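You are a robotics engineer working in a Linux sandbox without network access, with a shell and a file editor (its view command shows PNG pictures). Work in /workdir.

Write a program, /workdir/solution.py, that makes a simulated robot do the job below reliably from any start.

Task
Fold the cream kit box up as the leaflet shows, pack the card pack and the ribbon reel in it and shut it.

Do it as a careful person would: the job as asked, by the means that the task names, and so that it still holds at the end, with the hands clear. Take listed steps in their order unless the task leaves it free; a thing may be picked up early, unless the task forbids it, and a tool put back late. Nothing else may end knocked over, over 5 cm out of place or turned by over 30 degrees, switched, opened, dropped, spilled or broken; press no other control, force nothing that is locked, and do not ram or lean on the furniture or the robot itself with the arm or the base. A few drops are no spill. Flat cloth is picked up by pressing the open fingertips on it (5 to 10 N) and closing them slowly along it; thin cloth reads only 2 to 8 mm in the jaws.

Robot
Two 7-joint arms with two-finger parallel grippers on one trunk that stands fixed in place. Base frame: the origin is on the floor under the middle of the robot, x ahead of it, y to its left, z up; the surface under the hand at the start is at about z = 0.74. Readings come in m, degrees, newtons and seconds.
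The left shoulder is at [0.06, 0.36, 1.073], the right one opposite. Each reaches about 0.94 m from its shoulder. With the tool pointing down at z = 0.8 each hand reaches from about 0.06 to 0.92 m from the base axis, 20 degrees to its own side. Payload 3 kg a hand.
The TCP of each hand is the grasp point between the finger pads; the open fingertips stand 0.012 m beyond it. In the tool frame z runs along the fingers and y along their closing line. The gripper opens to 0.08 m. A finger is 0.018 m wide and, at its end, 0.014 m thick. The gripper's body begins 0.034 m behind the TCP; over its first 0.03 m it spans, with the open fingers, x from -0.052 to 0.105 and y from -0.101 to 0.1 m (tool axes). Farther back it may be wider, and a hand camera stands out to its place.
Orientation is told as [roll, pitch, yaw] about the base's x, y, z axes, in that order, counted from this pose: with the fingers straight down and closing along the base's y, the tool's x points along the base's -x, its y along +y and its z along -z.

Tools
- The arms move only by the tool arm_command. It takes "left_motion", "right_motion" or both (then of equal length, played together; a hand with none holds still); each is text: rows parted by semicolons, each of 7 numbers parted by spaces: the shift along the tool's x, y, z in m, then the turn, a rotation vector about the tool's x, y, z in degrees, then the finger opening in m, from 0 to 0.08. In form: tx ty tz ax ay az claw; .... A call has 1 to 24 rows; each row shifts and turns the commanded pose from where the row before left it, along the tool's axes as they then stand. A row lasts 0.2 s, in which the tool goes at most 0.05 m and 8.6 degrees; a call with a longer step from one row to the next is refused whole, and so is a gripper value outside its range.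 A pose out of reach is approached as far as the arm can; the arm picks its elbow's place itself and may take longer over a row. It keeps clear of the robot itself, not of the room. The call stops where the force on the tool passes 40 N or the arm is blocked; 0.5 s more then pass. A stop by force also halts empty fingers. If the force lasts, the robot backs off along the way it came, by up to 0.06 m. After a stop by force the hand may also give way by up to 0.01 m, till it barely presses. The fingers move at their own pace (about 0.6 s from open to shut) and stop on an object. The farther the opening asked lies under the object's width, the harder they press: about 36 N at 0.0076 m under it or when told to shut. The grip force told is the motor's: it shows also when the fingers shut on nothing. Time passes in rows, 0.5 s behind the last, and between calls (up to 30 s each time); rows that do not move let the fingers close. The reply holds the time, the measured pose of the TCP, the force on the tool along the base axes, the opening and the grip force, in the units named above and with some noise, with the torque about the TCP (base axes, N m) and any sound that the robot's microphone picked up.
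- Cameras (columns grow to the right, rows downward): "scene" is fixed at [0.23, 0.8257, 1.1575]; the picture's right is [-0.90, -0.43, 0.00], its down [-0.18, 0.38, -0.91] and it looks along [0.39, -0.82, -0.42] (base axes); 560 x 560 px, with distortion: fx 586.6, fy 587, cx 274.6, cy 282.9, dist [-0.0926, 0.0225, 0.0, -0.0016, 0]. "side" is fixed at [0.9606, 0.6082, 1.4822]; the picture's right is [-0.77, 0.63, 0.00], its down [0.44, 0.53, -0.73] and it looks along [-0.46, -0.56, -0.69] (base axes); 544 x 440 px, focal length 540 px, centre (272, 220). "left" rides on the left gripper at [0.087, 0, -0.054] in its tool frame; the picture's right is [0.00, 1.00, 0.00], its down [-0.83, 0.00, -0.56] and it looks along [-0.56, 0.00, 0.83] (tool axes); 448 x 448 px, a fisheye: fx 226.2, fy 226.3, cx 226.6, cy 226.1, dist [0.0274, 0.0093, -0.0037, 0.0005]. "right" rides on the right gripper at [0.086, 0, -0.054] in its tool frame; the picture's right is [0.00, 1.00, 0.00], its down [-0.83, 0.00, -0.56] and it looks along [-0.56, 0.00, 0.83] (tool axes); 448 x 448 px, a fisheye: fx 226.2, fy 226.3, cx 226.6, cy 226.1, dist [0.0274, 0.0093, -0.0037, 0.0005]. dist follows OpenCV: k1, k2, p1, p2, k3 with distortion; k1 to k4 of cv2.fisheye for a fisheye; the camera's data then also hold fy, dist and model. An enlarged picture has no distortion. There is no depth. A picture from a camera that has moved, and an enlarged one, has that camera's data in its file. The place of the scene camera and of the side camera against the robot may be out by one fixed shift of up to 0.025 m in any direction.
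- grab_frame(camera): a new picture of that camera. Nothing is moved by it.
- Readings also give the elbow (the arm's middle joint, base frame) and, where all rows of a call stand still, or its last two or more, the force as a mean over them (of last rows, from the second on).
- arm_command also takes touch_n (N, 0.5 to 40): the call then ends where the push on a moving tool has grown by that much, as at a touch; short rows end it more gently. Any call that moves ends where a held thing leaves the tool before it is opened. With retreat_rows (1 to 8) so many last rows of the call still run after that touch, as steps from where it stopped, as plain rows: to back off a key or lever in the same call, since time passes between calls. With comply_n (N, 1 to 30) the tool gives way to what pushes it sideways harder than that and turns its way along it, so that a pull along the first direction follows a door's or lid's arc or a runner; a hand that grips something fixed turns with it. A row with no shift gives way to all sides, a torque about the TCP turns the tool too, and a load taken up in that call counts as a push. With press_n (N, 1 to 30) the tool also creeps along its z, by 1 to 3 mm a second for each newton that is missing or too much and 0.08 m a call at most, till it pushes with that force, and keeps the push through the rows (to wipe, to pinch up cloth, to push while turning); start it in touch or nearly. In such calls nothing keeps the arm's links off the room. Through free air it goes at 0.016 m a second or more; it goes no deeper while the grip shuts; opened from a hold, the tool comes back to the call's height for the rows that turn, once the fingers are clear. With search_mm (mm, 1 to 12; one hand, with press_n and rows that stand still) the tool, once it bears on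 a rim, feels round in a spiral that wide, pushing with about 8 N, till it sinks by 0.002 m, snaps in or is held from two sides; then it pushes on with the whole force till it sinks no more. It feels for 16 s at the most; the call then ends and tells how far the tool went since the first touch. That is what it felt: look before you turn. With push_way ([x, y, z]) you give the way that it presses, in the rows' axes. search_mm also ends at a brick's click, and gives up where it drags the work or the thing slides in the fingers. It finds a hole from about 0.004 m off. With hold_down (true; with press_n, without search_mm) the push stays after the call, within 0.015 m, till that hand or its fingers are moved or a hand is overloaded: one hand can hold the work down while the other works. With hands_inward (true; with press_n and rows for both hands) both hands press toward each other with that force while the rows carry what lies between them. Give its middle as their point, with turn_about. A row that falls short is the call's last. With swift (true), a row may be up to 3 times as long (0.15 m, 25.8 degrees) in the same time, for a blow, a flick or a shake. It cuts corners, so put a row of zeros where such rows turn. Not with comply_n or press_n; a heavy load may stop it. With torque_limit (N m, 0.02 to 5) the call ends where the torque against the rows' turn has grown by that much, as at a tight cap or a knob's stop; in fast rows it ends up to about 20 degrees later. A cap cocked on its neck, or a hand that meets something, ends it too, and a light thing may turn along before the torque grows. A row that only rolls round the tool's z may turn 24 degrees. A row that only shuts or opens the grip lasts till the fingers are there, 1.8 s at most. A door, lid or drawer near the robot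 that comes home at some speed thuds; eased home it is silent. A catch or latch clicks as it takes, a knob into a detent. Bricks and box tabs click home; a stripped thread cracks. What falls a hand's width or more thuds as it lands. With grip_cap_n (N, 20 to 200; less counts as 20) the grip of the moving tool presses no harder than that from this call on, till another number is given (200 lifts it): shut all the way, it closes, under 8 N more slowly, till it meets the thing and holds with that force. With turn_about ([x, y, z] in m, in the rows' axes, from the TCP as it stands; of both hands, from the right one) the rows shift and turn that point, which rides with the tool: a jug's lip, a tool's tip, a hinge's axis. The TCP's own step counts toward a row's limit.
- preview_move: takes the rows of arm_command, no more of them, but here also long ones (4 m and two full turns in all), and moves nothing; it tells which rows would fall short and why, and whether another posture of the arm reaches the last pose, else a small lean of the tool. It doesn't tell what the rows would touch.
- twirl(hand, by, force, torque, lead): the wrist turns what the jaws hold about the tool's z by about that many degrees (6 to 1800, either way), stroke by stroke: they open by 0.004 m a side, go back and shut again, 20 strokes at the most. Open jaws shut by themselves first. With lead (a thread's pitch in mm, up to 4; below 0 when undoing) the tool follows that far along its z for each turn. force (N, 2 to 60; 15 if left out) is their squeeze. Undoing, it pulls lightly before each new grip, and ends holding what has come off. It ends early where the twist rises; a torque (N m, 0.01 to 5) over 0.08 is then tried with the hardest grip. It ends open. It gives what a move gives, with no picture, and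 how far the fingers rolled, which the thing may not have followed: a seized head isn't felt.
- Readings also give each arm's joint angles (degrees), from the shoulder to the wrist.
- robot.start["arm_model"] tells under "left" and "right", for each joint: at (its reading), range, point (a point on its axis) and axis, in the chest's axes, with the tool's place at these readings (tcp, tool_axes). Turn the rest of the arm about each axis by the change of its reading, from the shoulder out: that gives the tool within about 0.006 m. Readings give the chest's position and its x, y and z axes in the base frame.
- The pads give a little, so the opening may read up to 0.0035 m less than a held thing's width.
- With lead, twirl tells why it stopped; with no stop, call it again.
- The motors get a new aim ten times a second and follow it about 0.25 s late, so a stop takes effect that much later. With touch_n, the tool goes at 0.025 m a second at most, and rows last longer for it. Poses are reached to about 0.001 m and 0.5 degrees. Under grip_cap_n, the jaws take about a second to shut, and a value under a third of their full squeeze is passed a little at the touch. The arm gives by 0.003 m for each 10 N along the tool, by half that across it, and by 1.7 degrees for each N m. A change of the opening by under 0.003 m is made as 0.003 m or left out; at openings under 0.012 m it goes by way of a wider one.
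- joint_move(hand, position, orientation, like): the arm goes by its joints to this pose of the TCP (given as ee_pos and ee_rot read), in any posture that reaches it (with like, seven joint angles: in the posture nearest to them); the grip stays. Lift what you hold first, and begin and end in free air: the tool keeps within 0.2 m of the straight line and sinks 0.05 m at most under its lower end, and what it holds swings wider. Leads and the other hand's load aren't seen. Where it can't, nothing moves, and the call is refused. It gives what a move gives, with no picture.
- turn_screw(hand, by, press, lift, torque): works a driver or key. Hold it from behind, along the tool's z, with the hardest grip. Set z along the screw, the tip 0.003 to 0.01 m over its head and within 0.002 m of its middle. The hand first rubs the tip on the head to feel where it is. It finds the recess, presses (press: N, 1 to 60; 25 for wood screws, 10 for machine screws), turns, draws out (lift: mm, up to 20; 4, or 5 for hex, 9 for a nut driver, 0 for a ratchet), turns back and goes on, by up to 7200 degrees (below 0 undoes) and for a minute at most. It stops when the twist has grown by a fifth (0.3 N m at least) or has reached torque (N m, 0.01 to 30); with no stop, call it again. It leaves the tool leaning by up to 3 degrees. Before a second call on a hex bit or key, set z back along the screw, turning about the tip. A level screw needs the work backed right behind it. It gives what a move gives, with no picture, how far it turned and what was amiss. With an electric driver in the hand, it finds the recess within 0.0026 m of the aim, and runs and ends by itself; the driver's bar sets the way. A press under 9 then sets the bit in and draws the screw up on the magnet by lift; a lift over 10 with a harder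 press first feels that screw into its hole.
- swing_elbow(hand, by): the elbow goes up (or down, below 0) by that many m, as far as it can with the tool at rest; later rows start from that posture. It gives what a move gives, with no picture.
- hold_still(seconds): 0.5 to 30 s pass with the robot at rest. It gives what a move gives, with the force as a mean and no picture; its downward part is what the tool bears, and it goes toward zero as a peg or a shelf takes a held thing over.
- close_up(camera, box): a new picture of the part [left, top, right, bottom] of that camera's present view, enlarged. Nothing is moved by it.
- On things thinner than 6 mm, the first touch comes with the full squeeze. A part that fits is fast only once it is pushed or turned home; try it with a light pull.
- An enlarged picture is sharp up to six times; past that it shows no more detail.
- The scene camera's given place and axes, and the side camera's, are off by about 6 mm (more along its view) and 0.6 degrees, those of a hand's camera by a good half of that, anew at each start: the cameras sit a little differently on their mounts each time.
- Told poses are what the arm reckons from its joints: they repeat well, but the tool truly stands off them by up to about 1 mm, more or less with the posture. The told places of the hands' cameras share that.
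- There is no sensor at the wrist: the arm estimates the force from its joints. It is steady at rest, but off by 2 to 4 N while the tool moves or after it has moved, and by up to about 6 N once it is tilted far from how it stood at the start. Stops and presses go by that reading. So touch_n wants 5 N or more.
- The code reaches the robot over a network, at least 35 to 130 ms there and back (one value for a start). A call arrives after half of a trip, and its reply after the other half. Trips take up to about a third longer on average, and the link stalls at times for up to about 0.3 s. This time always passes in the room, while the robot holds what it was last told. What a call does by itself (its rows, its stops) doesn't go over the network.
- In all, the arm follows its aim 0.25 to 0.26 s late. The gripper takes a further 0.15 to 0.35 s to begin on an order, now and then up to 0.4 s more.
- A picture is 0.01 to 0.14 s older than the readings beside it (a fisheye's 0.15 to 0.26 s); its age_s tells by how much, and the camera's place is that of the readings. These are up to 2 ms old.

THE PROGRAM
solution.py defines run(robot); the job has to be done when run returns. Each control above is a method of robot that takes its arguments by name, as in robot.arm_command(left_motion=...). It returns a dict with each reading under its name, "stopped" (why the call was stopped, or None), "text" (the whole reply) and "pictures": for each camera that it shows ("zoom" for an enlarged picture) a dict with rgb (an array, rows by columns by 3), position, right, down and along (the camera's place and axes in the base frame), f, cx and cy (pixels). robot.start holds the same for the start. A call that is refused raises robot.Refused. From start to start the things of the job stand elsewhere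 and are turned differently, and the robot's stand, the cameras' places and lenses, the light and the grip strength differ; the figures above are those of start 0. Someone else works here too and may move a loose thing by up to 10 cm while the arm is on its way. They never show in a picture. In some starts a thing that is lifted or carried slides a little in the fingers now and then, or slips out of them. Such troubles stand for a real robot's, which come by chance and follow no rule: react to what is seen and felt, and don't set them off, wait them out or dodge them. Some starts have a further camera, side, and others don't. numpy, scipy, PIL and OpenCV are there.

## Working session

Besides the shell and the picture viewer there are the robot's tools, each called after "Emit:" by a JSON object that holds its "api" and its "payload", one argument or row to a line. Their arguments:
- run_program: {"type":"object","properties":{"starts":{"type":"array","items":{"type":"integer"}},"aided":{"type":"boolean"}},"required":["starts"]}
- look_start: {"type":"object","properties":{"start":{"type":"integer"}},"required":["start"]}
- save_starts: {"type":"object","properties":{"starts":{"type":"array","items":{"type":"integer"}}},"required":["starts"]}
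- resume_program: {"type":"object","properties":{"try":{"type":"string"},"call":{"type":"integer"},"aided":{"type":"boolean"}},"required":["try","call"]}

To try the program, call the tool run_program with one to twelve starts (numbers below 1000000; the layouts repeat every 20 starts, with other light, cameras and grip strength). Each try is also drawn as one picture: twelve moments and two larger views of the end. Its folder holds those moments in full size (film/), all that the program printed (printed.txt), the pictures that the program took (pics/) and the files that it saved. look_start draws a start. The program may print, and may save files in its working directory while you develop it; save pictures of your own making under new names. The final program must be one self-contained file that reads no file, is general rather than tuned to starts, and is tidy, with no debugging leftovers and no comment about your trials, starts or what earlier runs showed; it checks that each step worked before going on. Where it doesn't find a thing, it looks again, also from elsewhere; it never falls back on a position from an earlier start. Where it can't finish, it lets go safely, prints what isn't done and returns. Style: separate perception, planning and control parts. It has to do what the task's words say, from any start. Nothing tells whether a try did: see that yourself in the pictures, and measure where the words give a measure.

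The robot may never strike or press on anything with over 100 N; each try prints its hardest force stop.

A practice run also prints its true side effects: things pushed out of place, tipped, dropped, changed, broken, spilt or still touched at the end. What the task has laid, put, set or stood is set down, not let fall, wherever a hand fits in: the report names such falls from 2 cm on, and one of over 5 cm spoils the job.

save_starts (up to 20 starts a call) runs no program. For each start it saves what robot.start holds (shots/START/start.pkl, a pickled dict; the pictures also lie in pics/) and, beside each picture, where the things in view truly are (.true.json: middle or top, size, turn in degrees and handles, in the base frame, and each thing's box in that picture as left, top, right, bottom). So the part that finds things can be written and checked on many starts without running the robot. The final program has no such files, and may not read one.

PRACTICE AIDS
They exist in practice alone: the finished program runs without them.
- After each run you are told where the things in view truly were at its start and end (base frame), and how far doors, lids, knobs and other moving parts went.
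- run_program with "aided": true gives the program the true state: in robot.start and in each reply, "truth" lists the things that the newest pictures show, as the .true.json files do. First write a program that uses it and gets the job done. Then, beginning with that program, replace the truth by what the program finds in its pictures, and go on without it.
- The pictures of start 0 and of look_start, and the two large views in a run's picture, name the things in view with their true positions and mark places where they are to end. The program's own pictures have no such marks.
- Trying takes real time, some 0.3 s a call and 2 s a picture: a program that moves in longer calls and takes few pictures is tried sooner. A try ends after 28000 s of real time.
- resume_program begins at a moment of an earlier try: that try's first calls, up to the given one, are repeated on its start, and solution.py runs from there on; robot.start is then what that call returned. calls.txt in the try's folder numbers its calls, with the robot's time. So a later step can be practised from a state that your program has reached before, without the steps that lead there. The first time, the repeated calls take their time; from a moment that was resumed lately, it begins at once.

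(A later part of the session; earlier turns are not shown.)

```bash
cd /workdir && cat src/c_planning.py
```

```text
# ======================================================================================
# Planning: where the blank is to lie, and the hands' paths in the box frame
# ======================================================================================

EASY_PLACE = vec(485, 90, 0)
EASY_SPREAD = vec(40, 50, 8)


def outline_points(spacing=12.0):
    """Points along all panel borders of the flat blank."""
    points = []
    for panel in PANELS.values():
        for first, last in zip(panel.outline, np.roll(panel.outline, -1, axis=0)):
            points.append(blend(first, last, 1 + int(np.linalg.norm(last - first) / spacing)))
    return np.vstack(points)


def on_table(places, points):
    """World x, y of box-frame points, for each place (x, y, yaw) of the box."""
    places = np.atleast_2d(places)
    cos, sin = heading(places[:, 2])[:, :, None]
    return np.stack([places[:, :1] + cos * points[:, 0] - sin * points[:, 1],
                     places[:, 1:2] + sin * points[:, 0] + cos * points[:, 1]], axis=-1)


def choose_place(table):
    """The place nearest to the arms' easiest one that leaves room for the blank and the fingers.

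    The base has to lie on the table and the right hand has to reach the far side and the near wing.
    A finger cannot get at an edge of the card that lies just behind the table's edge.
    """
    needed = np.vstack([outline_points(), blend((-75, INNER_END - 48), (15, INNER_END - 42), 10),
                        blend((0, FLAP_HINGE + FLAP + 55), (65, FLAP_HINGE + FLAP + 32), 6),
                        blend((HALF_X + WALL + 29, -70), (HALF_X + WALL + 29, 230), 20)])
    borne = np.array([(-HALF_X - 20, -120), (-HALF_X - 20, 240)])
    farthest = np.array([(153, 18), (-140, 187)])
    near_edges = np.array([(-HALF_X - WALL, -40), (-WING_HINGE - WING, 187)])
    grid = np.meshgrid(np.arange(400, 620, 5), np.arange(20, 200, 5), np.arange(-12, 13, 3))
    places = np.stack(grid, axis=-1).reshape(-1, 3).astype(float)
    faults = (8 - table.room(on_table(places, needed)),
              table.near_edge - on_table(places, borne)[..., 0],
              np.linalg.norm(on_table(places, farthest) - SHOULDERS[RIGHT][:2], axis=-1) - 795,
              (12 - np.abs(on_table(places, near_edges)[..., 0] - table.near_edge - 4)) / 2)
    cost = (((places - EASY_PLACE) / EASY_SPREAD) ** 2).sum(axis=1)
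    return places[np.argmin(cost + sum(np.maximum(fault, 0).max(axis=1) for fault in faults))]


def slide_route(table, start, goal):
    """Places from start to goal; x, y and yaw change early or late, whichever leaves most room."""
    def worth(powers):
        room = table.room(on_table(route(powers), outline_points())).min(axis=1)
        return np.minimum(room, 15).mean() + min(room.min(), 8) - 0.1 * np.abs(np.log(powers)).sum()

    def route(powers):
        return start + (goal - start) * blend(0, 1, count)[:, None] ** powers

    count = int(max(np.linalg.norm((goal - start)[:2]) + 5.2 * abs(goal[2] - start[2]), 5) / 4)
    return route(max(product((1.0, 2.0), repeat=3), key=worth))


def in_notch(box, hand, side, x, y):
    """Closed fingers in a notch of the flat blank, leaning over it; more so close to the shoulder."""
    end = np.sign(y)
    notch = vec(side * (x + 2.5), y + 2.5 * end, 0)
    reach = np.linalg.norm((box.origin + box.axes @ notch - SHOULDERS[hand])[:2])
    lean = -18 if side == FAR else np.interp(reach, (220, 330), (25, 9))
    return at(notch, attitude(0, lean, -4 * end), 0.0, (side * HALF_WIDTH, -end * THICKNESS, TIP))


def drawn_up(pose, height):
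    """A pose raised by height: straight up at first, then along the fingers."""
    return moved(pose, min(height, 10) * Z + max(height - 10, 0) * pose.axes[:, 2] / pose.axes[2, 2])


def pushing_poses(box, goal):
    """A hand in a notch at each end of the blank, on the side that end is pushed from."""
    ends = np.array([(0, -130), (0, 240)])
    front, back = (on_table(goal, ends) - on_table(box.place, ends))[0] @ heading((box.yaw + goal[2]) / 2)
    right, left = (NEAR if own + other / 3 > 0 else FAR for own, other in ((front, back), (back, front)))
    return {RIGHT: in_notch(box, RIGHT, right, 84, -123), LEFT: in_notch(box, LEFT, left, 82.5, 235)}


def room_for_fingers(table, box, poses):
    """How far closed fingertips at these poses would be from the nearest thing beside the blank."""
    tips = [pose.position + pose.axes @ vec(x * HALF_WIDTH, y * THICKNESS, TIP)
            for pose in poses for x, y in product((-1, 1), repeat=2)]
    return table.room(on_table(box.place, np.array(tips))).min()


def way_out(table, box, goal):
    """The short shift (x, y) that takes the blank farthest from other things, and toward its goal."""
    def worth(shift):
        room = table.room(on_table(box.place + (*shift, 0), outline_points()))
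        return min(room.min(), 35) + 0.2 * shift @ unit((goal - box.place)[:2])

    return max((35 * heading(angle) for angle in range(0, 360, 20)), key=worth)


def survey_views():
    """Poses from which the hand cameras overlook the table."""
    return {LEFT: Pose(vec(490, 270, TABLE_Z + 225), attitude(0, 20), WIDE_OPEN),
            RIGHT: Pose(vec(490, -130, TABLE_Z + 225), attitude(0, 20), WIDE_OPEN)}


def calibration_views(box):
    """Pairs of poses from which the hand cameras see the blank from different sides."""
    middle = vec(np.clip(box.x - 20, 450, 560), box.y, TABLE_Z + 170)
    return [{LEFT: Pose(middle + 170 * Y, attitude(-90), None), RIGHT: Pose(middle - 130 * Y, attitude(90), None)},
            {LEFT: Pose(middle + 200 * Y, attitude(-180), None), RIGHT: Pose(middle - 100 * Y, attitude(180), None)}]


def parked_poses(box):
    """Poses within easy reach from which the hand cameras see the whole box."""
    poses = {LEFT: at((0, 230, 210), attitude(-70), WIDE_OPEN), RIGHT: at((0, -110, 160), attitude(90), WIDE_OPEN)}
    for hand, pose in poses.items():
        pose = box.to_world(pose)
        reach = (pose.position - SHOULDERS[hand]) * (1, 1, 0)
        poses[hand] = moved(pose, unit(reach) * np.clip(np.linalg.norm(reach), 290, 790) - reach)
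    return poses


# Crease angles from which on a panel counts as raised, standing or upright.
RAISED, STANDING, UPRIGHT = 10.0, 74.0, 85.0


class Spot(namedtuple("Spot", "hand point axes gap force")):
    """A place where a hand presses on the box to hold it down."""

    def pose(self, height):
        lowest = HALF_WIDTH * abs(self.axes[2, 0]) + (self.gap / 2 + THICKNESS) * abs(self.axes[2, 1])
        return at(vec(*self.point) + (lowest + height) * Z, self.axes, self.gap)


ON_BASE = Spot(LEFT, (0, 40, CARD), attitude(90, 0, 37), WIDE_OPEN, 24)
DRAGGING = Spot(LEFT, (0, 60, CARD), attitude(0), WIDE_OPEN, 8)
ON_LID = Spot(LEFT, (0, 155, CARD), attitude(90, 0, 37), WIDE_OPEN, 24)
ON_LID_ROOT = Spot(LEFT, (0, 145, CARD), attitude(90, 0, 30), WIDE_OPEN, 24)
ON_FRONT_WALL = Spot(RIGHT, (0, -108, CARD), attitude(90, 0, -17), WIDE_OPEN, 23)
BESIDE_WING = {FAR: Spot(RIGHT, (-55, 149, CARD), attitude(59, -19, -16), 58, 26),
               NEAR: Spot(LEFT, (45, 228, CARD), attitude(36, 24, 35), 30, 26)}
BESIDE_FLAP = Spot(RIGHT, (-15, 148, CARD), attitude(90, -8, -9), 40, 24)
ON_FRONT_CORNER = Spot(RIGHT, (-107, -68, RIM + 0.5), attitude(90, 0, -20), WIDE_OPEN, 23)


class LyingPanel:
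    """Paths of closed fingers at a panel that lies on the table.

    Points are (u, z) in the upright plane across the crease: u outward from it, z up.
    """

    def __init__(self, hand, name, crease, length, yaw, lean=0.0, sweep_tilt=0.0):
        self.hand, self.name, self.length, self.sweep_tilt = hand, name, length, sweep_tilt
        self.crease, self.outward = vec(*crease, 0), PANELS[name].outward
        self.axes = turn(self.outward, lean) @ attitude(yaw)
        along_x, along_y, _ = np.round(self.outward @ self.axes)
        self.face = vec(-HALF_WIDTH * along_x, -THICKNESS * along_y, TIP)
        self.drop = (THICKNESS if along_x else HALF_WIDTH) * abs(heading(lean)[1])
        self.floor = 3 + 2 * HALF_WIDTH * heading(sweep_tilt)[1]

    def pose(self, u, z, tilt=-2.0):
        axes = turn(np.cross(Z, self.outward), tilt) @ self.axes
        return at(self.crease + u * self.outward + (z + self.drop) * Z, axes, 0.0, self.face)

    def above(self, z):
        return self.pose(self.length + 7, z)

    def point_of(self, pose):
        point = pose.position + pose.axes @ self.face - self.crease
        return vec(point @ self.outward, point[2] - self.drop)

    def in_plane(self, vector):
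        return vec(vector @ self.outward, vector[2])

    @staticmethod
    def underside(angle, radius):
        return vec(0, MID) + radius * heading(angle) + MID * heading(angle - 90)

    def approach(self):
        """Points from which the fingers come down and run into the raised edge."""
        return [(u, z, self.sweep_tilt) for u, z in ((self.length + 7, 15), (self.length + 5, self.floor),
                                                     (0.96 * self.length - 3, self.floor))]

    def sweep(self, top, edge):
        """Paths that fold the panel to top, from the u at which its edge was felt, and that back off."""
        def poses(points):
            return [self.pose(u, z, self.sweep_tilt) for u, z in points]

        radius, shift = self.length - 11, edge - 0.97 * self.length - 0.5
        lifting = [np.maximum(self.underside(angle, self.length) + (shift, angle / 10 - 10), (0, self.floor))
                   for angle in range(18, 61, 4)]
        upright = [(0.28 * self.length, radius), (MID, radius)]
        over = [self.underside(angle, radius) for angle in blend(90, top, 7)]
        back = [self.underside(angle, radius) for angle in blend(top, 90, 5)]
        return poses(lifting + upright + over), poses(back + [(self.length - 10, radius)]) + [self.above(80)]


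FRONT_EDGE = LyingPanel(RIGHT, "wall top", (0, -121), 56.5, 0)
SIDE_EDGES = {FAR: LyingPanel(RIGHT, "far side", (HALF_X, -40), WALL, 0, 12),
              NEAR: LyingPanel(RIGHT, "near side", (-HALF_X, -40), WALL, 180, -12)}
SIDE_FACES = {FAR: LyingPanel(RIGHT, "far side", (HALF_X, 20), WALL, 0, 12),
              NEAR: LyingPanel(RIGHT, "near side", (-HALF_X, 30), WALL, 90)}
WINGS = {FAR: LyingPanel(LEFT, "far wing", (WING_HINGE, 207), WING, 0, -11, 15),
         NEAR: LyingPanel(RIGHT, "near wing", (-WING_HINGE, 187), WING, 180, -10, 14)}
FLAP_EDGE = LyingPanel(LEFT, "flap", (40, FLAP_HINGE), FLAP, -90, 18, 15)


def ear_pose(side, end, angle, height=15.0, back=0.0):
    """Closed fingers against the outer face of an ear of a standing side; end is its sign of Y."""
    cos, sin = heading(angle)
    along, inward = vec(-side * sin, end * cos, 0), vec(-side * cos, -end * sin, 0)
    lead = max(0.0, 25 - angle)
    slant = turn(Y, 4 * side)
    spare = turn(Y, np.interp(angle, (10, 90), (24, 0)) if (side, end) == (NEAR, 1) else 0)
    yaw = np.degrees(np.arctan2(inward[1], inward[0])) + side * end * lead
    axes = spare @ slant @ turn(np.cross(inward, Z), 4) @ attitude(yaw)
    back += MID + THICKNESS * heading(lead)[1]
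    point = 40 * along - back * inward + (height + 0.7 * lead) * Z
    return at(vec(side * HALF_X, end * EAR_HINGE, MID) + slant @ point, axes, 0.0, (-HALF_WIDTH, 0, TIP))


def nudge_pose(side, x, z):
    """Closed fingers outside a standing side, their back at x."""
    return at((side * x, 10, z), attitude(-90, -6 * side), 0.0, (0, -THICKNESS * side, TIP))


def inner_wall_point(wall, top, inner, distance):
    """(Y, z) on the inner wall's outer face, at the given creases, so far from its crease."""
    def along(angle):
        return heading(180 - angle)

    total = wall + top + inner
    return (vec(-HALF_Y, MID) + WALL * along(wall) + WALL_TOP * along(wall + top)
            + distance * along(total) + MID * along(total - 90))


def through(keys, pose, count=5):
    """Poses along straight lines between key values of the arguments of pose."""
    return [pose(*values) for first, last in zip(keys, keys[1:]) for values in blend(first, last, count)]


SCOOP_X = -52.0


def scoop_pose(y, z, lean):
    return at((SCOOP_X, y, z), attitude(0, 0, -lean), WIDE_OPEN, (0, -WIDE_OPEN / 2, TIP))


def scoop_paths():
    """One open finger gets under the inner wall and stands the front wall up; then it backs off."""
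    def pose(wall, top, inner, distance, lean):
        y, z = inner_wall_point(wall, top, inner, distance)
        return scoop_pose(y, max(z, 11), lean)

    up = [(0, 0, 15, 38, 38), (0, 8, 30, 18, 38), (14, 12, 32, 17, 38), (35, 12, 32, 17, 38),
          (62, 12, 32, 18, 34), (86, 14, 32, 20, 25)]
    return ([scoop_pose(-200, 60, 26), scoop_pose(-184, 11, 26), scoop_pose(-165, 11, 38)], through(up, pose),
            through([up[-1], (35, 10, 22, 20, 25)], pose) + [scoop_pose(-150, 100, 10)])


ROLL_GAP = 44.0


def roll_path():
    """The back of one finger pushes the inner wall over the front wall and down into the tray."""
    def pose(wall, top, inner, distance, lean):
        return at((0, *inner_wall_point(wall, top, inner, distance)), attitude(0, 0, -lean), ROLL_GAP,
                  (0, ROLL_GAP / 2 + THICKNESS, TIP))

    keys = [(30, 5, 15, 36, 30), (30, 5, 15, 44, 30), (60, 9, 33, 44, 30), (84, 11, 40, 43, 24), (86, 18, 62, 39, 10)]
    return [pose(*keys[0])] + through(keys[1:], pose) + [astride_front(-80, 60, ROLL_GAP)]


def astride_front(y, z, gap, lean=0.0):
    """Fingers on both sides of the front wall, the outer one's pad at y."""
    return at((0, y, z), attitude(0, 0, -lean), gap, (0, -gap / 2, TIP))


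def second_roll_path():
    """For an inner wall that already hangs over the tray: the outer finger stands the front wall up."""
    up = [astride_front(*inner_wall_point(wall, 0, 0, -16), WIDE_OPEN, 30) for wall in range(28, 89, 6)]
    return up + [astride_front(-70, 46, gap, 40) for gap in [WIDE_OPEN] + [ROLL_GAP] * 6] + [astride_front(-74, 46, 40)]


def lid_point(wall, lid, distance, outside=MID):
    """(Y, z) on the lid, so far from its crease and so far outside its middle plane."""
    return (vec(HALF_Y, MID) + WALL * heading(wall) + distance * heading(wall + lid)
            + outside * heading(wall + lid - 90))


def wing_grip_pose(wall, lid, stretch=0.0, height=26.0):
    """Fingers round the far wing, as the back wall and the lid rise."""
    return at((83, *lid_point(wall, lid, 75 + stretch, -height)), attitude(-90, 0, 24 - wall - lid))


def behind_lid_pose(wall, lid, distance, lean):
    """Closed fingers against the lid's outer face."""
    point = lid_point(wall, lid, distance)
    if wall + lid + lean < 90:
        point = lid_point(wall, lid, LID) - (LID - distance) * heading(90 - lean)
    return at((0, *point), attitude(-90, 0, lean), 0.0, (-HALF_WIDTH, 0, TIP))


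def lid_raising_paths():
    """Closed fingers get behind the lid and push the back wall upright; then they back off.

    They begin only just under the lid's end, so that the flap does not catch on the gripper's body.
    """
    up = [(12.5, 0, 114, 36), (17, 0, 114, 42), (22, 1, 113, 46), (32, 2, 111, 47), (45, 3, 108, 45),
          (60, 4, 100, 38), (75, 4, 95, 28), (90, 6, 90, 18)]
    first = behind_lid_pose(*up[0])
    return ([moved(first, 22 * Y), first] + through(up, behind_lid_pose, 4),
            through([up[-1], (60, 4, 95, 38), (38, 2, 105, 48)], behind_lid_pose)
            + [at((0, 260, 100), attitude(-90, 0, 48))])


def bar_on_rim_pose(height):
    """The gripper's body across both sides of the tray, the closed fingers inside it."""
    cos, sin = heading(28)
    return at((0, 3, RIM - 46 * cos + 18 * sin + height), attitude(90, 0, -28), 0.0)


CUP_X, CUP_GAP = 45.0, 68.0


def cup_pose(wall, lid, depth, slant):
    """Open fingers astride the flap's crease: one on the lid, depth from the crease, one on the flap."""
    return at((CUP_X, *lid_point(wall, lid, LID - depth)), attitude(0, 12, 180 - wall - lid - slant),
              CUP_GAP, (0, CUP_GAP / 2, TIP))


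def cup_for(flap, distance):
    """The depth and slant at which the cup holds the flap at an angle, so far from its crease."""
    contact = distance * heading(-flap) + MID * heading(90 - flap)
    slant = np.degrees(np.arcsin((MID - contact[1]) / CUP_GAP))
    return CUP_GAP * heading(slant)[0] - contact[0], slant


def closing_paths(lid):
    """The cup folds the flap under the lid, puts its tip into the tray, lowers the lid and presses it home.

    A lid that is bent already is drawn farther forward first, so that its wings clear the ears.
    """
    if lid < 20:
        fold = [(38, 1, -25, 90), (39, 1, 16, 90), (54, 1, 18, 80), (73, 4, 20, 62), (90, 17, 20, 38), (90, 30, 24, 24),
                (90, 35, *cup_for(58, 27)), (90, 41, *cup_for(82, 30)), (88, 50, *cup_for(107, 33))]
    else:
        fold = [(36, 14, 20, 80), (38, 36, 20, 70), (55, 42, 20, 55), (74, 48, 20, 36), (86, 54, 20, 22),
                (88, 54, *cup_for(62, 27)), (88, 53, *cup_for(84, 30)), (87, 55, *cup_for(107, 33))]
    enter = [fold[-1], (85, 61, *cup_for(108, 33)), (84, 69, *cup_for(108, 33)), (84, 76, *cup_for(107, 33)),
             (86, 78, *cup_for(105, 26))]
    lower = [enter[-1], (89, 79, *cup_for(102, 18)), (90, 79, 55, 10), (90, 84, 55, 6)]
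    home = [lower[-1], (90, 87, 45, 6), (90, 89.5, 45, 6)]
    return [cup_pose(*fold[0])] + through(fold, cup_pose), *(through(keys, cup_pose) for keys in (enter, lower, home))


GRIP_HEIGHT = 8.5
Seat = namedtuple("Seat", "x y yaw play")
SEATS = {PACK: Seat(24, 3.5, 90, vec(13, 12)), REEL: Seat(-43, 3.5, 0, vec(12, 28))}


def gripping(yaw):
    """The pads lean, so that the reel's thin flange lies across their grooves and cannot lodge in one."""
    return turn(Z, yaw) @ attitude(0, 8)


def over_thing(thing, height, gap=None):
    """The hand over a thing, its fingertips at this height above the table."""
    return at((*thing.top[:2], TABLE_Z + height), gripping(thing.yaw), gap)


def reaches_over(box, thing):
    """Whether the gripper's body would lie over the tray when it takes a thing."""
    return any(box.covers(thing.top + reach * gripping(thing.yaw)[:, 1]) for reach in range(-110, 111, 20))


def seat_pose(name, height, y=None):
    """The hand with a thing's bottom at this height over its seat in the tray, or before it at y."""
    seat = SEATS[name]
    return at((seat.x, seat.y if y is None else y, CARD + GRIP_HEIGHT + height), gripping(seat.yaw))


def carrying_paths(name, inside):
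    """The paths to where the grip is checked, and on to just above the seat; over the front wall if need be."""
    if inside:
        return [], [seat_pose(name, 28)]
    return [seat_pose(name, 32, -140)], [seat_pose(name, 66, -135), seat_pose(name, 66), seat_pose(name, 28)]
```

```bash
cd /workdir && cat src/d_arms.py src/x_hook.py src/y_see.py
```

```text
# ======================================================================================
# Control: the arms
# ======================================================================================

MIDDLE_YAW = {LEFT: -60.0, RIGHT: 90.0}
ROW_TURN = 8.0
CALL_ROWS = 24
CLEAR_HEIGHT = 115.0


class Blocked(Exception):
    """A move was stopped by force or fell short."""


def lean_and_yaw(hand, axes):
    """Splits tool axes into a lean (rotation vector) and a yaw within that wrist's range."""
    pivot = np.cross(-Z, axes[:, 2])
    lean = unit(pivot) * np.degrees(np.arctan2(np.linalg.norm(pivot), -axes[2, 2]))
    upright = turn(lean, -1) @ axes @ DOWN
    yaw = np.degrees(np.arctan2(upright[1, 0], upright[0, 0]))
    return lean, (yaw - MIDDLE_YAW[hand] + 180) % 360 - 180 + MIDDLE_YAW[hand]


def rows_between(hand, start, path, step):
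    """Poses from start along the path, each within one row's shift and turn of the last."""
    poses = []
    for goal in path:
        gap = start.gap if goal.gap is None else goal.gap
        (lean0, yaw0), (lean1, yaw1) = lean_and_yaw(hand, start.axes), lean_and_yaw(hand, goal.axes)
        angle = np.linalg.norm(lean1 - lean0) + abs(yaw1 - yaw0)
        count = int(np.ceil(max(np.linalg.norm(goal.position - start.position) / step,
                                angle / ROW_TURN, 1) - 1e-6))
        for share in blend(0, 1, count):
            axes = turn(lean0 + share * (lean1 - lean0), 1) @ attitude(yaw0 + share * (yaw1 - yaw0))
            poses.append(Pose(start.position + share * (goal.position - start.position), axes, gap))
        start = poses[-1]
    return poses


def on_the_way(hand, start, goal, share):
    """A pose part of the way to goal, upright but not yet turned, or goal itself."""
    if share == 1:
        return goal
    position = start.position + share * (goal.position - start.position)
    position[2] = max(start.position[2], goal.position[2])
    return Pose(position, attitude(lean_and_yaw(hand, start.axes)[1]), None)


def toward_shoulder(hand, position):
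    """The level direction against which an arm gives way when it presses down."""
    return unit((SHOULDERS[hand] - position) * (1, 1, 0))


def motion_text(start, poses):
    rows = []
    for pose in poses:
        shift = (pose.position - start.position) @ start.axes / 1000
        twist = Rotation.from_matrix(start.axes.T @ pose.axes).as_rotvec(degrees=True)
        rows.append(" ".join(f"{value:.6f}" for value in (*shift, *twist, pose.gap / 1000)))
        start = pose
    return ";".join(rows)


def arm_shape(model, hand, angles):
    """The TCP, the tool's turn and the elbow's outward swivel at these joint angles."""
    axes, shift, points = np.eye(3), np.zeros(3), []
    for rest, point, axis, angle in zip(model["at"], np.array(model["point"]), np.array(model["axis"]), angles):
        points.append(shift + axes @ point)
        bend = turn(unit(axis), angle - rest)
        axes, shift = axes @ bend, shift + axes @ (point - bend @ point)
    line, upper_arm = unit(points[4] - points[1]), points[3] - points[1]
    aside = unit(np.cross(Z, line))
    swivel = np.degrees(np.arctan2(upper_arm @ aside, upper_arm @ np.cross(line, aside)))
    return shift + axes @ vec(*model["tcp"]), axes, swivel * np.sign(SHOULDERS[hand][1])


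def postures_toward(model, hand, angles, swivel):
    """Joint angles that leave the tool where it is, in small steps toward the given swivel.

    The steps are taken on the third joint, which is kept from winding up.
    """
    tcp, axes, start = arm_shape(model, hand, angles)
    low, high = np.delete(model["range"], 2, axis=0).T

    def miss(others, third):
        new_tcp, new_axes, _ = arm_shape(model, hand, np.insert(others, 2, third))
        return np.r_[1000 * (new_tcp - tcp), 3 * Rotation.from_matrix(new_axes @ axes.T).as_rotvec(degrees=True)]

    def cost(third, reached):
        return abs(reached - swivel) + 0.05 * abs(third) + max(0.0, abs(third) - 65)

    best, lowest = [], cost(angles[2], start) - 3
    for way in (-1, 1):
        others, path = np.clip(np.delete(angles, 2), low + 2, high - 2), []
        for third in np.arange(angles[2], 70 * way, 3 * way)[1:]:
            fit = least_squares(miss, others, bounds=(low + 1, high - 1), args=(third,), max_nfev=20)
            jump, others = np.abs(fit.x - others).max(), fit.x
            path.append(np.insert(others, 2, third))
            reached = arm_shape(model, hand, path[-1])[2]
            if fit.cost > 0.5 or jump > 10 or abs(reached - swivel) > abs(start - swivel) + 8:
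                break
            if cost(third, reached) < lowest:
                best, lowest = list(path), cost(third, reached)
    return best[::-5][::-1]


class Arms:
    """Turns paths of world poses into calls, and keeps the readings and the commanded poses."""

    def __init__(self, robot):
        self.robot = robot
        self.reading = robot.start
        self.clicks = 0
        self.aim = {}
        for hand in HANDS:
            pose = self.pose(hand)
            self.aim[hand] = pose._replace(gap=float(np.clip(round(pose.gap), 0, WIDE_OPEN)))

    def pose(self, hand):
        turned = Rotation.from_euler("xyz", self.reading[hand + "_ee_rot"], degrees=True)
        return Pose(1000 * vec(*self.reading[hand + "_ee_pos"]), turned.as_matrix() @ DOWN,
                    1000 * self.reading[hand + "_finger_gap"])

    def force(self, hand):
        return vec(*self.reading[hand + "_ft_force"])

    def take(self, reply):
        self.reading = reply
        self.clicks += str(reply.get("heard")).count("click")

    def resync(self, hand):
        self.aim[hand] = self.pose(hand)._replace(gap=self.aim[hand].gap)

    def wait(self, seconds):
        self.take(self.robot.hold_still(seconds=seconds))

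    def move(self, paths, step=40.0, settle=0, **options):
        """Plays a path for each hand named. False if a touch or a lost grip ended it early."""
        rows = {hand: rows_between(hand, self.aim[hand], path, step) for hand, path in paths.items()}
        length = max(map(len, rows.values())) + settle
        for poses in rows.values():
            poses += poses[-1:] * (length - len(poses))
        for first in range(0, length, CALL_ROWS):
            chunk = {hand: poses[first:first + CALL_ROWS] for hand, poses in rows.items()}
            motions = {hand + "_motion": motion_text(self.aim[hand], poses) for hand, poses in chunk.items()}
            self.take(self.robot.arm_command(**motions, **options))
            stopped, short = self.reading["stopped"], "out of reach" in self.reading["text"]
            for hand, poses in chunk.items():
                self.aim[hand] = poses[-1]
                if stopped or short or "press_n" in options:
                    self.resync(hand)
            if short or (stopped and "touch_n" not in options and "left the tool" not in stopped):
                raise Blocked(stopped or "out of reach")
            if stopped:
                return False
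        return True

    def travel(self, paths, step=40.0, settle=1):
        """A move that ends in free air, where the commanded pose can be read back."""
        done = self.move(paths, step, settle)
        for hand in paths:
            self.resync(hand)
        return done

    def set_elbow(self, hand, swivel):
        """Swings the elbow outward by this angle from upright; the tool keeps its place."""
        model, place = self.robot.start["arm_model"][hand], self.reading
        for angles in postures_toward(model, hand, vec(*place[hand + "_joint angles"]), swivel):
            try:
                self.take(self.robot.joint_move(hand=hand, position=place[hand + "_ee_pos"],
                                                orientation=place[hand + "_ee_rot"], like=angles.tolist()))
            except self.robot.Refused:
                return
            self.resync(hand)

    def unwind(self, hand, pose):
        """Takes a raised hand to a pose by its joints, into the posture nearest to that at the start."""
        orientation = Rotation.from_matrix(pose.axes @ DOWN).as_euler("xyz", degrees=True)
        like = [*self.robot.start[hand + "_joint angles"][:6], self.reading[hand + "_joint angles"][6]]
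        if self.pose(hand).position[2] > TABLE_Z + CLEAR_HEIGHT - 5:
            with suppress(self.robot.Refused):
                self.take(self.robot.joint_move(hand=hand, position=(pose.position / 1000).tolist(),
                                                orientation=orientation.tolist(), like=like))
            self.resync(hand)

    def insist(self, paths, **options):
        """A move that is taken up again where the robot takes a yielding crease for a lost grip."""
        for _ in range(4):
            if self.move(paths, **options):
                return

    def jaws(self, hand, gap):
        return self.move({hand: [self.aim[hand]._replace(gap=gap)]}, settle=4)

    def press(self, hand, rows, force, **options):
        self.move({hand: rows}, press_n=float(force), push_way=(-Z @ rows[0].axes).tolist(), **options)

    def bear_down(self, hand, force, tare):
        """From 2 mm above a surface, presses on it and keeps the push after the call."""
        start = self.aim[hand]
        inward = toward_shoulder(hand, start.position) * force / 8
        loaded = moved(start, 0.7 * inward - (2 + force / 4) * Z)
        self.move({hand: [loaded]}, step=3, settle=2)
        self.press(hand, [moved(loaded, 0.3 * inward * min(1, row / 3)) for row in range(6)],
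                   np.clip(force + tare[2], 5, 30), hold_down=True)

    def ease_off(self, hand):
        """Takes the push off a hand that bears down."""
        self.resync(hand)
        start = self.aim[hand]
        if self.force(hand)[2] > 12:
            self.press(hand, [moved(start, -way * toward_shoulder(hand, start.position)) for way in (1, 2, 2)], 4)

    def withdraw(self, hand):
        """Lets go and draws the hand out, along its fingers and then upward."""
        self.ease_off(hand)
        if self.reading[hand + "_gripper_force"] > 3 and self.pose(hand).gap > 1.5:
            self.jaws(hand, min(self.pose(hand).gap + 25, WIDE_OPEN))
        start = self.aim[hand]
        missing = TABLE_Z + CLEAR_HEIGHT - start.position[2]
        if missing > 1:
            clear = moved(start, 10 * Z - min(missing, 35) * start.axes[:, 2])
            top = moved(clear, max(TABLE_Z + CLEAR_HEIGHT - clear.position[2], 0) * Z)
            self.insist({hand: [moved(start, 5 * Z), moved(start, 10 * Z), clear, top]}, step=20, settle=1)
            self.resync(hand)

# ---------------------------------------------------------------- practice hook
import json, pickle, traceback
np.set_printoptions(precision=1, suppress=True, linewidth=200)
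def log(*a):
    with open('log.txt','a') as f: print(*a,file=f)
TRUE_NAMES={'front wall':'front wall','wall top':'wall top','inner wall':'inner wall','back wall':'back wall','lid':'lid','flap':'lid flap'}
for _s,_w in ((NEAR,'left'),(FAR,'right')):
    TRUE_NAMES.update({part('side',_s):_w+' side',part('front ear',_s):_w+' front ear',part('back ear',_s):_w+' back ear',part('wing',_s):_w+' lid wing'})
SHORT={n:''.join(w[0] for w in n.split()) for n in CREASES}; SHORT.update({'front wall':'FW','wall top':'WT','inner wall':'IW','back wall':'BW','lid':'L','flap':'F'})
class Rec:
    def __init__(s,robot,n=0):
        s.robot=robot; s.start=robot.start; s.n=n; s.T={}; s.calls=[]; s.note(robot.start); s.last=robot.start; s.Refused=robot.Refused
    def note(s,r):
        for t in r.get('truth',[]): s.T[t['name'].replace('cream kit box ','')]=dict(t,n=s.n)
    def __getattr__(s,name):
        def call(**kw):
            r=getattr(s.robot,name)(**kw); s.n+=1; s.note(r)
            if 'left_ee_pos' in r: s.last=r
            s.calls.append((s.n,name,kw,{k:v for k,v in r.items() if k not in ('pictures','truth','text')},{k:t.get('now') for k,t in s.T.items() if 'now' in t and t['n']==s.n},s.T.get('cream kit box')))
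            extra=[l for l in r.get('text','').split('\n') if l.strip() and not l.startswith(('t:','left_','right_','chest','left joints','right joints','stops so far','head'))]
            if extra and name not in ('grab_frame','close_up') and 'touch_n' not in kw: log(f'   #{s.n} !',' / '.join(extra)[-160:])
            return r
        return call
    def true_box(s,old=None,fresh=3):
        T=s.T
        if 'cream kit box' not in T: return None
        b=T['cream kit box']; ang={n:(T[t]['now'] if t in T else 0.0) for n,t in TRUE_NAMES.items()}
        box=Box(b['centre'][0]*1000,b['centre'][1]*1000,b['yaw'],ang)
        use=[n for n in ('front wall','back wall','lid','flap','near side','far side','wall top') if TRUE_NAMES[n] in T and T[TRUE_NAMES[n]]['n']==b['n']]
        F=box.frames(); A=np.array([box.origin]+[F[n][0]@(PANELS[n].hinge+MID*Z)+F[n][1] for n in use])[:,:2]
        B=np.array([b['centre']]+[T[TRUE_NAMES[n]]['pivot'] for n in use])[:,:2]*1000
        a,c=A-A.mean(0),B-B.mean(0); d=np.degrees(np.arctan2((a[:,0]*c[:,1]-a[:,1]*c[:,0]).sum(),(a*c).sum()+1e4))
        o=B.mean(0)+turn(Z,d)[:2,:2]@(A[0]-A.mean(0))
        return Box(o[0],o[1],box.yaw+d,ang)
def brief(box,old=None):
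    return f"({box.x:.1f},{box.y:.1f},{box.yaw:.1f}) "+' '.join(f'{SHORT[n]}={a:.0f}' for n,a in box.angles.items() if abs(a-(old.angles[n] if old else 0))>1.5)
def practise(robot,cls,first=None,last=None,n=0,prepare=None):
    global REC,P
    if 'arm_model' not in robot.start: robot.start['arm_model']=ARM_MODEL
    REC=Rec(robot,n); P=cls(REC)
    try:
        if prepare: prepare(P)
        else: P.survey(); P.park(); P.inspect({})
        stages=P.stages(); names=[s.what for s in stages]; i0=[i for i,s in enumerate(names) if first in s][0] if first else 0; i1=[i for i,s in enumerate(names) if last in s][0] if last else len(names)
        for st in stages[i0:i1+1]:
            def action(st=st):
                log(f'== #{REC.n} t={REC.last["t"]:.0f} {st.what}')
                try: st.action()
                except Blocked as e:
                    log(f'BLOCKED #{REC.n}',str(e)[:60],[f'{f.name}:{f.lineno}' for f in traceback.extract_tb(e.__traceback__)[1:] if f.name not in ('move','travel')]); raise
            P.carry_out(st._replace(action=action))
        log(f'== #{REC.n} end',brief(REC.true_box()) if REC.true_box() else '')
    except Exception as e:
        log(f'FAIL #{REC.n}',repr(e)[:200],[f'{f.name}:{f.lineno}' for f in traceback.extract_tb(e.__traceback__)[1:]],'\n  ',brief(REC.true_box()) if REC.true_box() else '','\n  ',REC.last['left_joint angles'],REC.last['right_joint angles'],REC.last['left_ft_force'],REC.last['right_ft_force'])
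        REC.grab_frame(camera='scene')
    pickle.dump(REC.calls,open('rec.pkl','wb'))
def from_truth(P):
    P.box=P.eyes.shoot('resume'); P.table=TrueTable(REC.T,P.box); P.goal=P.box.place
ARM_MODEL={'left': {'at': [17.8, 14.94, 4.77, 103.96, -1.48, 61.18, 23.02], 'range': [[-164.0, 164.0], [-99.0, 99.0], [-164.0, 164.0], [6.0, 174.0], [-164.0, 164.0], [-33.0, 179.0], [-209.0, 119.0]], 'point': [[0.06, 0.36, 0.0], [0.06, 0.36, 0.0], [0.1376, 0.3351, 0.3053], [0.2111, 0.3043, 0.2841], [0.5579, 0.1586, 0.171], [0.5579, 0.1586, 0.171], [0.6388, 0.1241, 0.064]], 'axis': [[0.0, 0.0, -1.0], [0.3057, 0.9521, 0.0], [-0.2455, 0.0788, -0.9662], [0.3812, 0.9242, -0.0215], [-0.8057, 0.3436, 0.4826], [0.3928, 0.9196, 0.0011], [0.0, -0.0012, 1.0]], 'slides': [False, False, False, False, False, False, False], 'tcp': [0.6388, 0.1243, -0.036], 'tool_axes': [[-1.0, 0.0019, 0.0], [0.0019, 1.0, 0.0012], [0.0, 0.0012, -1.0]]}, 'right': {'at': [2.01, -28.75, 4.63, 147.84, 2.53, 60.84, 4.8], 'range': [[-164.0, 164.0], [-99.0, 99.0], [-164.0, 164.0], [6.0, 174.0], [-164.0, 164.0], [-33.0, 179.0], [-209.0, 119.0]], 'point': [[0.06, -0.36, 0.0], [0.06, -0.36, 0.0], [-0.0919, -0.3653, 0.277], [-0.0201, -0.3562, 0.3166], [0.3538, -0.3209, 0.2016], [0.3538, -0.3209, 0.2016], [0.4415, -0.3135, 0.0946]], 'axis': [[0.0, 0.0, 1.0], [-0.0351, 0.9994, 0.0], [-0.4807, -0.0169, 0.8767], [-0.1057, 0.9936, -0.0388], [0.8703, 0.0736, -0.4869], [-0.0844, 0.9964, -0.0003], [0.0004, -0.0003, -1.0]], 'slides': [False, False, False, False, False, False, False], 'tcp': [0.4416, -0.3135, -0.0054], 'tool_axes': [[-1.0, -0.0007, -0.0004], [-0.0007, 1.0, -0.0003], [0.0004, -0.0003, -1.0]]}}
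RealEyes=Eyes
class Eyes(RealEyes):
    count={'left':0,'right':0}; old=None; holder=None
    def views(s,hands=HANDS):
        V=RealEyes.views(s,hands); s.idx={}
        for h in hands: s.count[h]+=1; s.idx[h]=s.count[h]
        return V
    def note(s,tag,found=None,prior=None,expected=None,name=None):
        b=s.robot.true_box(); T=s.robot.T
        with open('looks.jsonl','a') as f:
            print(json.dumps(dict(tag=tag,n=s.robot.n,idx=s.idx,box=b and [b.x,b.y,b.yaw],angles=b and b.angles,expected=expected,name=name,holder=s.holder,errors={h:list(e) for h,e in s.errors.items()},
                found=found and [found.x,found.y,found.yaw,found.angles],prior=prior and [prior.x,prior.y,prior.yaw,prior.angles],things={k:T.get(k) for k in ('card pack','ribbon reel','goods board','leaflet')},
                hands={h:[list(s.arms.pose(h).position),s.arms.pose(h).axes.tolist(),s.arms.pose(h).gap] for h in HANDS})),file=f)
        if tag in ('calib','thing'): return
        if found is None: log(f'  #{s.robot.n} {tag} LOST',brief(b) if b else ''); return
        sup=support(s.latest,found).mean()
        diff=(f'err{np.round(found.place-b.place,1)} '+' '.join(f'{SHORT[n]}:{found.angles[n]:.0f}/{a:.0f}' for n,a in b.angles.items() if abs(a-found.angles[n])>4.5 and n in (expected or {}))) if b else ''
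        if tag!='look' or expected or sup<0.7 or (b and np.abs(found.place-b.place).max()>2): log(f'  #{s.robot.n} {tag} {brief(found,s.old)} s{sup:.2f} {diff}',f"tilt{T['cream kit box']['tilt']}" if b and T['cream kit box']['tilt'] else ''); s.old=found
    def find_blank(s): r=RealEyes.find_blank(s); s.note('survey',r); return r
    def add_views(s): RealEyes.add_views(s); s.note('calib')
    def calibrate(s,box):
        r=RealEyes.calibrate(s,box); b=s.robot.true_box(); log('  calib',r and brief(r),r and b and np.round(r.place-b.place,1)); return r
    def map_table(s,b):
        t=RealEyes.map_table(s,b); log('  edge',t.near_edge,'goal',choose_place(t)); return t
    def follow(s,box,usual,holder): s.holder=holder; r=RealEyes.follow(s,box,usual,holder); s.note('look',r,box,usual); return r
    def find_box(s,box,usual): r=RealEyes.find_box(s,box,usual); s.note('PARK',r,box,usual); return r
    def find_thing(s,name,around,reach):
        r=RealEyes.find_thing(s,name,around,reach); s.note('thing',name=[name,list(around),reach]); t=s.robot.T.get(name)
        if r or reach!=70: log(f'  #{s.robot.n} {name[:4]} r{reach}',r and f'{r.top} yaw{r.yaw:.0f} m{r.misfit:.2f}',t and r and f"err{r.top-vec(*t['centre'])*1000-8*Z} {(r.yaw-t['yaw'])%180-90:.0f} tilt{t['tilt']}")
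        return r
def recall(run_looks,errors,goal=None):
    def prepare(P):
        P.eyes.errors={h:vec(*e) for h,e in errors.items()}; P.box=Box(*run_looks); P.goal=P.box.place; P.eyes.views()
    return prepare
```

```bash
cd /workdir && ls; ls tries | tail -5; cat dev/sum.py; cat dev/fam.py; cat dev/rec.py
```

```text
dev
pics
runs
shots
solution.py
src
start0
"""sum.py RUN: what was unusual in each start of a run"""
import sys,glob,re,collections
for d in sorted(glob.glob(f'/workdir/runs/{sys.argv[1]}_*')):
    L=[l for l in open(d+'/log.txt').read().split('\n') if 'head pan' not in l]
    st=[re.sub(r'== #\d+ t=\d+ ','',l) for l in L if re.match(r'== #\d+ t=',l)]
    rep=[f'{k}x{v}' for k,v in collections.Counter(st).items() if v>1]
    sup=[(float(m[1]),l.split()[0]) for l in L if (m:=re.search(r' s(\d\.\d\d) ',l))]
    err=[(max(abs(float(v)) for v in m[1].split()[:2]),l.split()[0]) for l in L if (m:=re.search(r's\d\.\d\d err\[(.*?)\]',l)) and 'survey' not in l]
    print('---',d.split('/')[-1],next((l.strip() for l in L if 'edge ' in l and 'goal' in l),''),'minsup',min(sup,default=None),'maxerr',max(err,default=None),rep)
    for i,l in enumerate(L):
        if any(k in l for k in ('BLOCKED','LOST','FAIL',' end ')) or (' ! ' in l and 'click, click' not in l and 'left the tool' not in l) or re.search(r'r(380|130|60) None',l): print('  ',l.strip()[:170])
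        if 'FAIL' in l: print('  ',L[i+1].strip())
import sys,pickle,re,numpy as np,glob,os
for d in sorted(glob.glob('/workdir/runs/*')):
    if int(d.split('/')[-1][:3])<int(sys.argv[1]) or not os.path.exists(d+'/rec.pkl'): continue
    L=open(f'{d}/log.txt').read().split('\n')
    marks=[(int(m[1]),l) for l in L if (m:=re.match(r'(?:==|FAIL) #(\d+)',l))]
    def span(t):
        i=[k for k,(n,l) in enumerate(marks) if t in l]
        return (marks[i[0]][0],marks[i[0]+1][0]) if i else None
    if not span('raise the edges'): continue
    R=pickle.load(open(f'{d}/rec.pkl','rb'))
    def ang(c): return tuple(round(c[4].get(n,-99)) for n in ('wall top','inner wall'))
    a,b=span('raise the edges'); B=[c for c in R if a<=c[0]<=b and c[1]=='arm_command' and sum(ang(c))>7]
    if not B: continue
    k=int(np.argmax([sum(ang(c)) for c in B]))
    o=' '.join(f"{ang(c)[0]}/{ang(c)[1]}({c[3]['right_ft_force'][1]:.0f},{c[3]['right_ft_force'][2]:.0f})" for c in B[max(k-2,0):k+1])+f' ->{ang(B[-1])}'
    if span('roll the'):
        a,b=span('roll the'); C=[c for c in R if a<=c[0]<=b and c[1]=='arm_command' and sum(ang(c))>0]
        o+=f" scoop{ang(C[0])} roll{next((ang(c) for c in C if sum(ang(c))>120),None)}"
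    print(d.split('/')[-1],o)
import sys,pickle,numpy as np
np.set_printoptions(precision=1,suppress=True,linewidth=200)
d,a,b=sys.argv[1],int(sys.argv[2]),int(sys.argv[3]); names=sys.argv[4:]
for n,name,kw,r,ang,box in pickle.load(open(f'/workdir/runs/{d}/rec.pkl','rb')):
    if a<=n<=b and 'left_ee_pos' in r and name!='grab_frame':
        o=f'#{n}'
        for h in ('left','right'):
            if h+'_motion' in kw or name!='arm_command': o+=f" {h[0].upper()}{np.array(r[h+'_ee_pos'])*1000} F{np.array(r[h+'_ft_force'])} g{r[h+'_finger_gap']*1000:.0f}"+(f" q{np.round(r[h+'_joint angles']).astype(int)}" if 'q' in names else '')
        print(o,np.round(np.array(box['centre'][:2])*1000).astype(int),int(box['yaw']),f"t{box['tilt']}" if box['tilt'] else '',' '.join(f"{ang.get(k)}" for k in names if k!='q'),r.get('heard') or '')ls: cannot access 'tries': No such file or directory
```

```bash
cd /workdir && ls runs | tail -12; sed -n 1,30p runs/103_24/log.txt | cut -c1-200; python3 dev/fam.py 97
```

```text
098_start12
099_start1
100_start12
101_start12
102_start12
103_start20
103_start22
103_start23
103_start24
103_start25
103_start26
103_start27
097_start12 14/14(-13,1) 33/17(-12,6) 52/18(-7,4) ->(23, 6) scoop(24, 6) roll(98, 29)
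097_start18 16/17(-13,3) 16/38(-11,8) 15/58(-6,6) ->(3, 26) scoop(5, 27) roll(14, 119)
097_start21 16/15(-14,1) 21/32(-12,8) 20/52(-6,7) ->(7, 23) scoop(9, 24) roll(28, 106)
097_start28 15/16(-13,4) 12/42(-10,8) 11/62(-6,6) ->(0, 28) scoop(1, 29) roll(10, 125)
097_start9 12/12(-12,2) 34/16(-11,6) 52/17(-6,6) ->(23, 5) scoop(24, 6) roll(98, 30)
103_start20 15/16(-13,2) 9/46(-12,10) 8/65(-6,9) ->(0, 30) scoop(1, 31) roll(10, 123)
103_start22 15/17(-16,5) 14/40(-14,11) 14/61(-6,6) ->(3, 28) scoop(4, 29) roll(13, 120)
103_start23 16/16(-14,3) 16/38(-12,6) 16/59(-6,3) ->(4, 27) scoop(5, 28) roll(14, 119)
103_start24 6/6(-11,0) 15/16(-16,3) ->(15, 16) scoop(4, 30) roll(14, 121)
103_start25 15/17(-15,4) 11/45(-12,10) 10/66(-4,3) ->(0, 31) scoop(1, 31) roll(10, 123)
103_start26 14/16(-16,6) 11/44(-12,9) 9/64(-7,7) ->(0, 30) scoop(1, 30) roll(10, 124)
103_start27 15/16(-16,7) 10/44(-12,10) 8/65(-6,11) ->(0, 30) scoop(1, 31) roll(10, 122)sed: can't read runs/103_24/log.txt: No such file or directory
```

```bash
cd /workdir && sed -n 1,22p runs/103_start24/log.txt | cut -c1-200; python3 dev/rec.py 103_start24 25 75 "wall top" "inner wall" | cut -c1-160
```

```text
  #3 survey (644.1,158.4,23.9)  s0.98 err[ 0.2 -1.1  0.1]  
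  calib (644.1,159.1,23.9)  [ 0.1 -0.4  0.1]
  edge 377.0 goal [485.  90.   0.]
  #17 PARK (643.8,159.2,23.8)  s0.95 err[-0.2 -0.3  0. ]  
== #17 t=22 slide the blank within easy reach
  #38 PARK (487.9,89.8,0.3)  s0.97 err[ 0.8 -0.7  0.2]  
== #38 t=61 raise the edges of the walls
  #63 look (486.7,94.0,0.6) IW=2 s0.85 err[ 0.1 -0.7  0.4]  
  #69 look (488.4,93.4,0.5)  s0.67 err[ 1.8 -1.3  0.3]  
  #114 PARK (487.9,91.7,0.3) ns=14 fs=18 s0.98 err[ 0.5 -0.8  0.2]  
== #114 t=190 raise the edges of the walls
  #141 look (487.1,95.6,0.7) IW=33 s0.83 err[-0.  -0.4  0.5]  
  #153 PARK (487.6,93.3,0.4)  s0.97 err[ 0.4 -0.3  0.2]  
== #153 t=256 stand the sides up
  #170 look (491.0,93.5,0.9) ns=86 s0.69 err[ 1.9 -1.1  0.2]  
  #185 PARK (488.9,93.2,0.8) nfe=-3 nbe=-11 fs=85 s0.89 err[ 0.7 -1.2  0.2] nfe:-3/-10 
== #185 t=340 fold the front ears in
  #215 PARK (488.8,93.6,0.8) ns=83 nfe=85 fs=79 ffe=86 s0.89 err[ 0.6 -1.1  0.2]  
== #215 t=424 fold the back ears in
  #252 PARK (489.2,93.0,0.8) ns=88 nbe=86 fs=85 fbe=86 s0.91 err[ 0.8 -1.3  0.2]  
== #252 t=515 raise the front wall
  #261 look (491.5,93.7,0.9) fs=91 s0.86 err[ 0.8 -0.9  0.4]  
#25 L[616.1 412.6 755.5] F[-1.2  0.7  0.6] g0 R[745.8  45.2 755.7] F[1.4 0.1 0.1] g0 [615 148] 19  -0.0 0.1 
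#26 L[606.6 398.4 756.2] F[0.9 1.2 1.1] g0 R[707.4  22.1 756.5] F[ 1.4 -1.2  1.6] g0 [586 135] 15  -0.0 0.1 
#27 L[598.2 382.1 755.3] F[-2.   1.4  0.5] g0 R[667.6   0.6 756.1] F[ 1.3 -1.3 -0.4] g0 [556 121] 10  -0.0 0.1 
#28 L[588.5 365.4 756.1] F[ 0.2  0.2 -0.5] g0 R[628.9 -22.1 756.6] F[ 2.1 -1.3 -0.6] g0 [526 108] 6  -0.1 0.1 
#29 L[578.  346.8 755.8] F[-0.9  0.8  0.4] g0 R[588.  -42.1 756.1] F[ 0.8  1.  -1.5] g0 [496  95] 1  -0.1 0.1 
#30 L[574.3 340.  755.9] F[-0.1  1.6  0. ] g0 R[576.5 -48.3 755.9] F[ 0.5 -0.4 -0.3] g0 [487  91] 0  -0.1 0.1 
#31 L[546.  334.9 855.4] F[-0.9  0.3  1.1] g0 R[547.4 -41.7 854.8] F[-0.1 -0.7 -0.1] g0 [487  91] 0  -0.1 0.1 
#32 L[508.7 326.  962.1] F[-1.9  0.3  0.3] g0 R[509.8 -29.  912.7] F[-1.4 -0.9  1.2] g0 [487  91] 0  -0.1 0.1 
#33 L[508.8 326.2 962.2] F[-2.1  1.7  0.6] g0 R[509.7 -28.9 912.7] F[0.6 1.5 0.2] g0 [487  91] 0  -0.1 0.1 
#34 L[508.9 326.  962.1] F[-2.4  1.3  0.3] g0 R[509.9 -29.3 912.8] F[-0.1 -0.7 -1. ] g0 [487  91] 0  -0.1 0.1 
#35 L[508.9 326.  962.2] F[-1.5  1.4  0.7] g0 R[509.5 -29.1 912.7] F[-1.6  0.2  0. ] g0 [487  91] 0  -0.1 0.1 
#36 L[485.4 320.  961.6] F[ 0.   1.4 -0.2] g80 R[485.4 -20.3 911.7] F[-1.  -0.1 -0.6] g80 [487  91] 0  -0.1 0.1 
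#39 L[486.7 259.6 901.4] F[-0.9  1.1  0.2] g80 [487  91] 0  -0.1 0.1 
#40 R[488.3 -90.  881.3] F[-1.6  0.5  1.5] g0 [487  91] 0  -0.1 0.1 
#41 L[488.7 137.  820.7] F[-1.1  1.4  0.5] g80 [487  91] 0  -0.1 0.1 
#42 L[487.7 137.4 765.8] F[-0.7  0.   0.3] g80 [487  91] 0  -0.1 0.1 
#43 L[487.7 137.6 759.8] F[-1.3  1.7  0.7] g80 [487  91] 0  -0.1 0.1 
#44 L[486.7 137.8 758. ] F[-0.2  0.2 17. ] g80 [487  91] 0  -0.1 0.1 
#45 L[486.7 137.9 757.9] F[ 1.9 -1.5 25.9] g80 [487  91] 0  -0.1 0.1 
#46 R[ 488.9 -108.8  822.8] F[-1.9  1.2  0.7] g0 [487  91] 0  -0.1 0.1 
#49 R[ 488.8 -108.1  762.9] F[-0.9  0.2  0.7] g0 [487  91] 0  -0.1 0.1 
#50 R[ 489.5 -107.9  762.2] F[-1.5 -0.3 -0.2] g0 [487  91] 0  -0.1 0.1 
#51 R[489.7 -99.3 752.7] F[-0.5 -6.2  6.2] g0 [487  91] 0  -0.1 0.1 
#52 R[489.8 -98.4 752.7] F[ -1.2 -11.2   6.9] g0 [487  91] 0  -0.1 0.1 
#53 R[490.  -97.8 752.8] F[ -1.9 -16.1   8.1] g0 [487  92] 0  -0.1 0.1 
#54 R[490.  -97.5 752.9] F[ -1.  -17.4   8.2] g0 [487  92] 0  -0.1 0.1 
#55 R[489.  -94.8 758.4] F[  0.6 -13.1   0.1] g0 [486  94] 0  1.9 1.7 
#56 R[489.6 -91.1 768.5] F[  0.1 -11.    0.3] g0 [486  95] 0  5.9 5.5 
#57 R[489.6 -84.7 779.9] F[ -1.1 -16.2   2.8] g0 [487  95] 0  15.0 16.1 
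#58 R[488.5 -68.4 790.8] F[-0.8  0.4 -1.1] g0 [487  95] 0  -0.4 2.3 
#59 R[488.3 -55.5 795.6] F[-1.5 -0.6 -0.3] g0 [487  95] 0  -0.4 2.3 
#60 R[ 488.7 -107.8  798.7] F[-0.7  0.9  1. ] g0 [487  95] 0  -0.4 2.3 
#61 R[ 488.8 -107.5  832.1] F[ 0.4 -1.2 -1.5] g0 [487  95] 0  -0.4 2.3 
#64 R[488.3 -58.1 841.7] F[-3.2 -1.7 -1. ] g0 [487  95] 0  -0.4 2.3 
#65 L[486.2 141.5 757.6] F[-1.9  6.  24.8] g80 R[488.1 -58.5 842. ] F[-2.7 -0.8 -1.4] g0 [487  95] 0  -0.4 2.3 
#66 R[647.7 -27.2 841.8] F[-2.7 -1.7 -0.8] g0 [487  95] 0  -0.4 None 
#67 R[642.5  54.5 825.2] F[-1.7 -1.9 -0.2] g0 [487  95] 0  -0.4 None 
#70 R[643.7  51.9 764.8] F[-3.4  1.9  1.4] g0 [487  95] 0  -0.4 None 
#71 R[643.5  52.  765.1] F[-0.9  0.  -1.1] g0 [487  95] 0  -0.4 None 
#72 R[634.4  52.1 754.8] F[ 1.7 -0.6  1.4] g0 [487  95] 0  -0.4 None 
#73 R[633.4  51.4 755. ] F[ 6.2 -0.7  0.5] g0 [486  94] 0  -0.4 None 
#74 R[633.2  51.3 755. ] F[ 6.6 -0.8  0.4] g0 [486  94] 0  -0.4 None 
#75 R[632.3  50.5 754.9] F[8.8 0.5 0.5] g0 [485  94] -1  -0.4 None 
```

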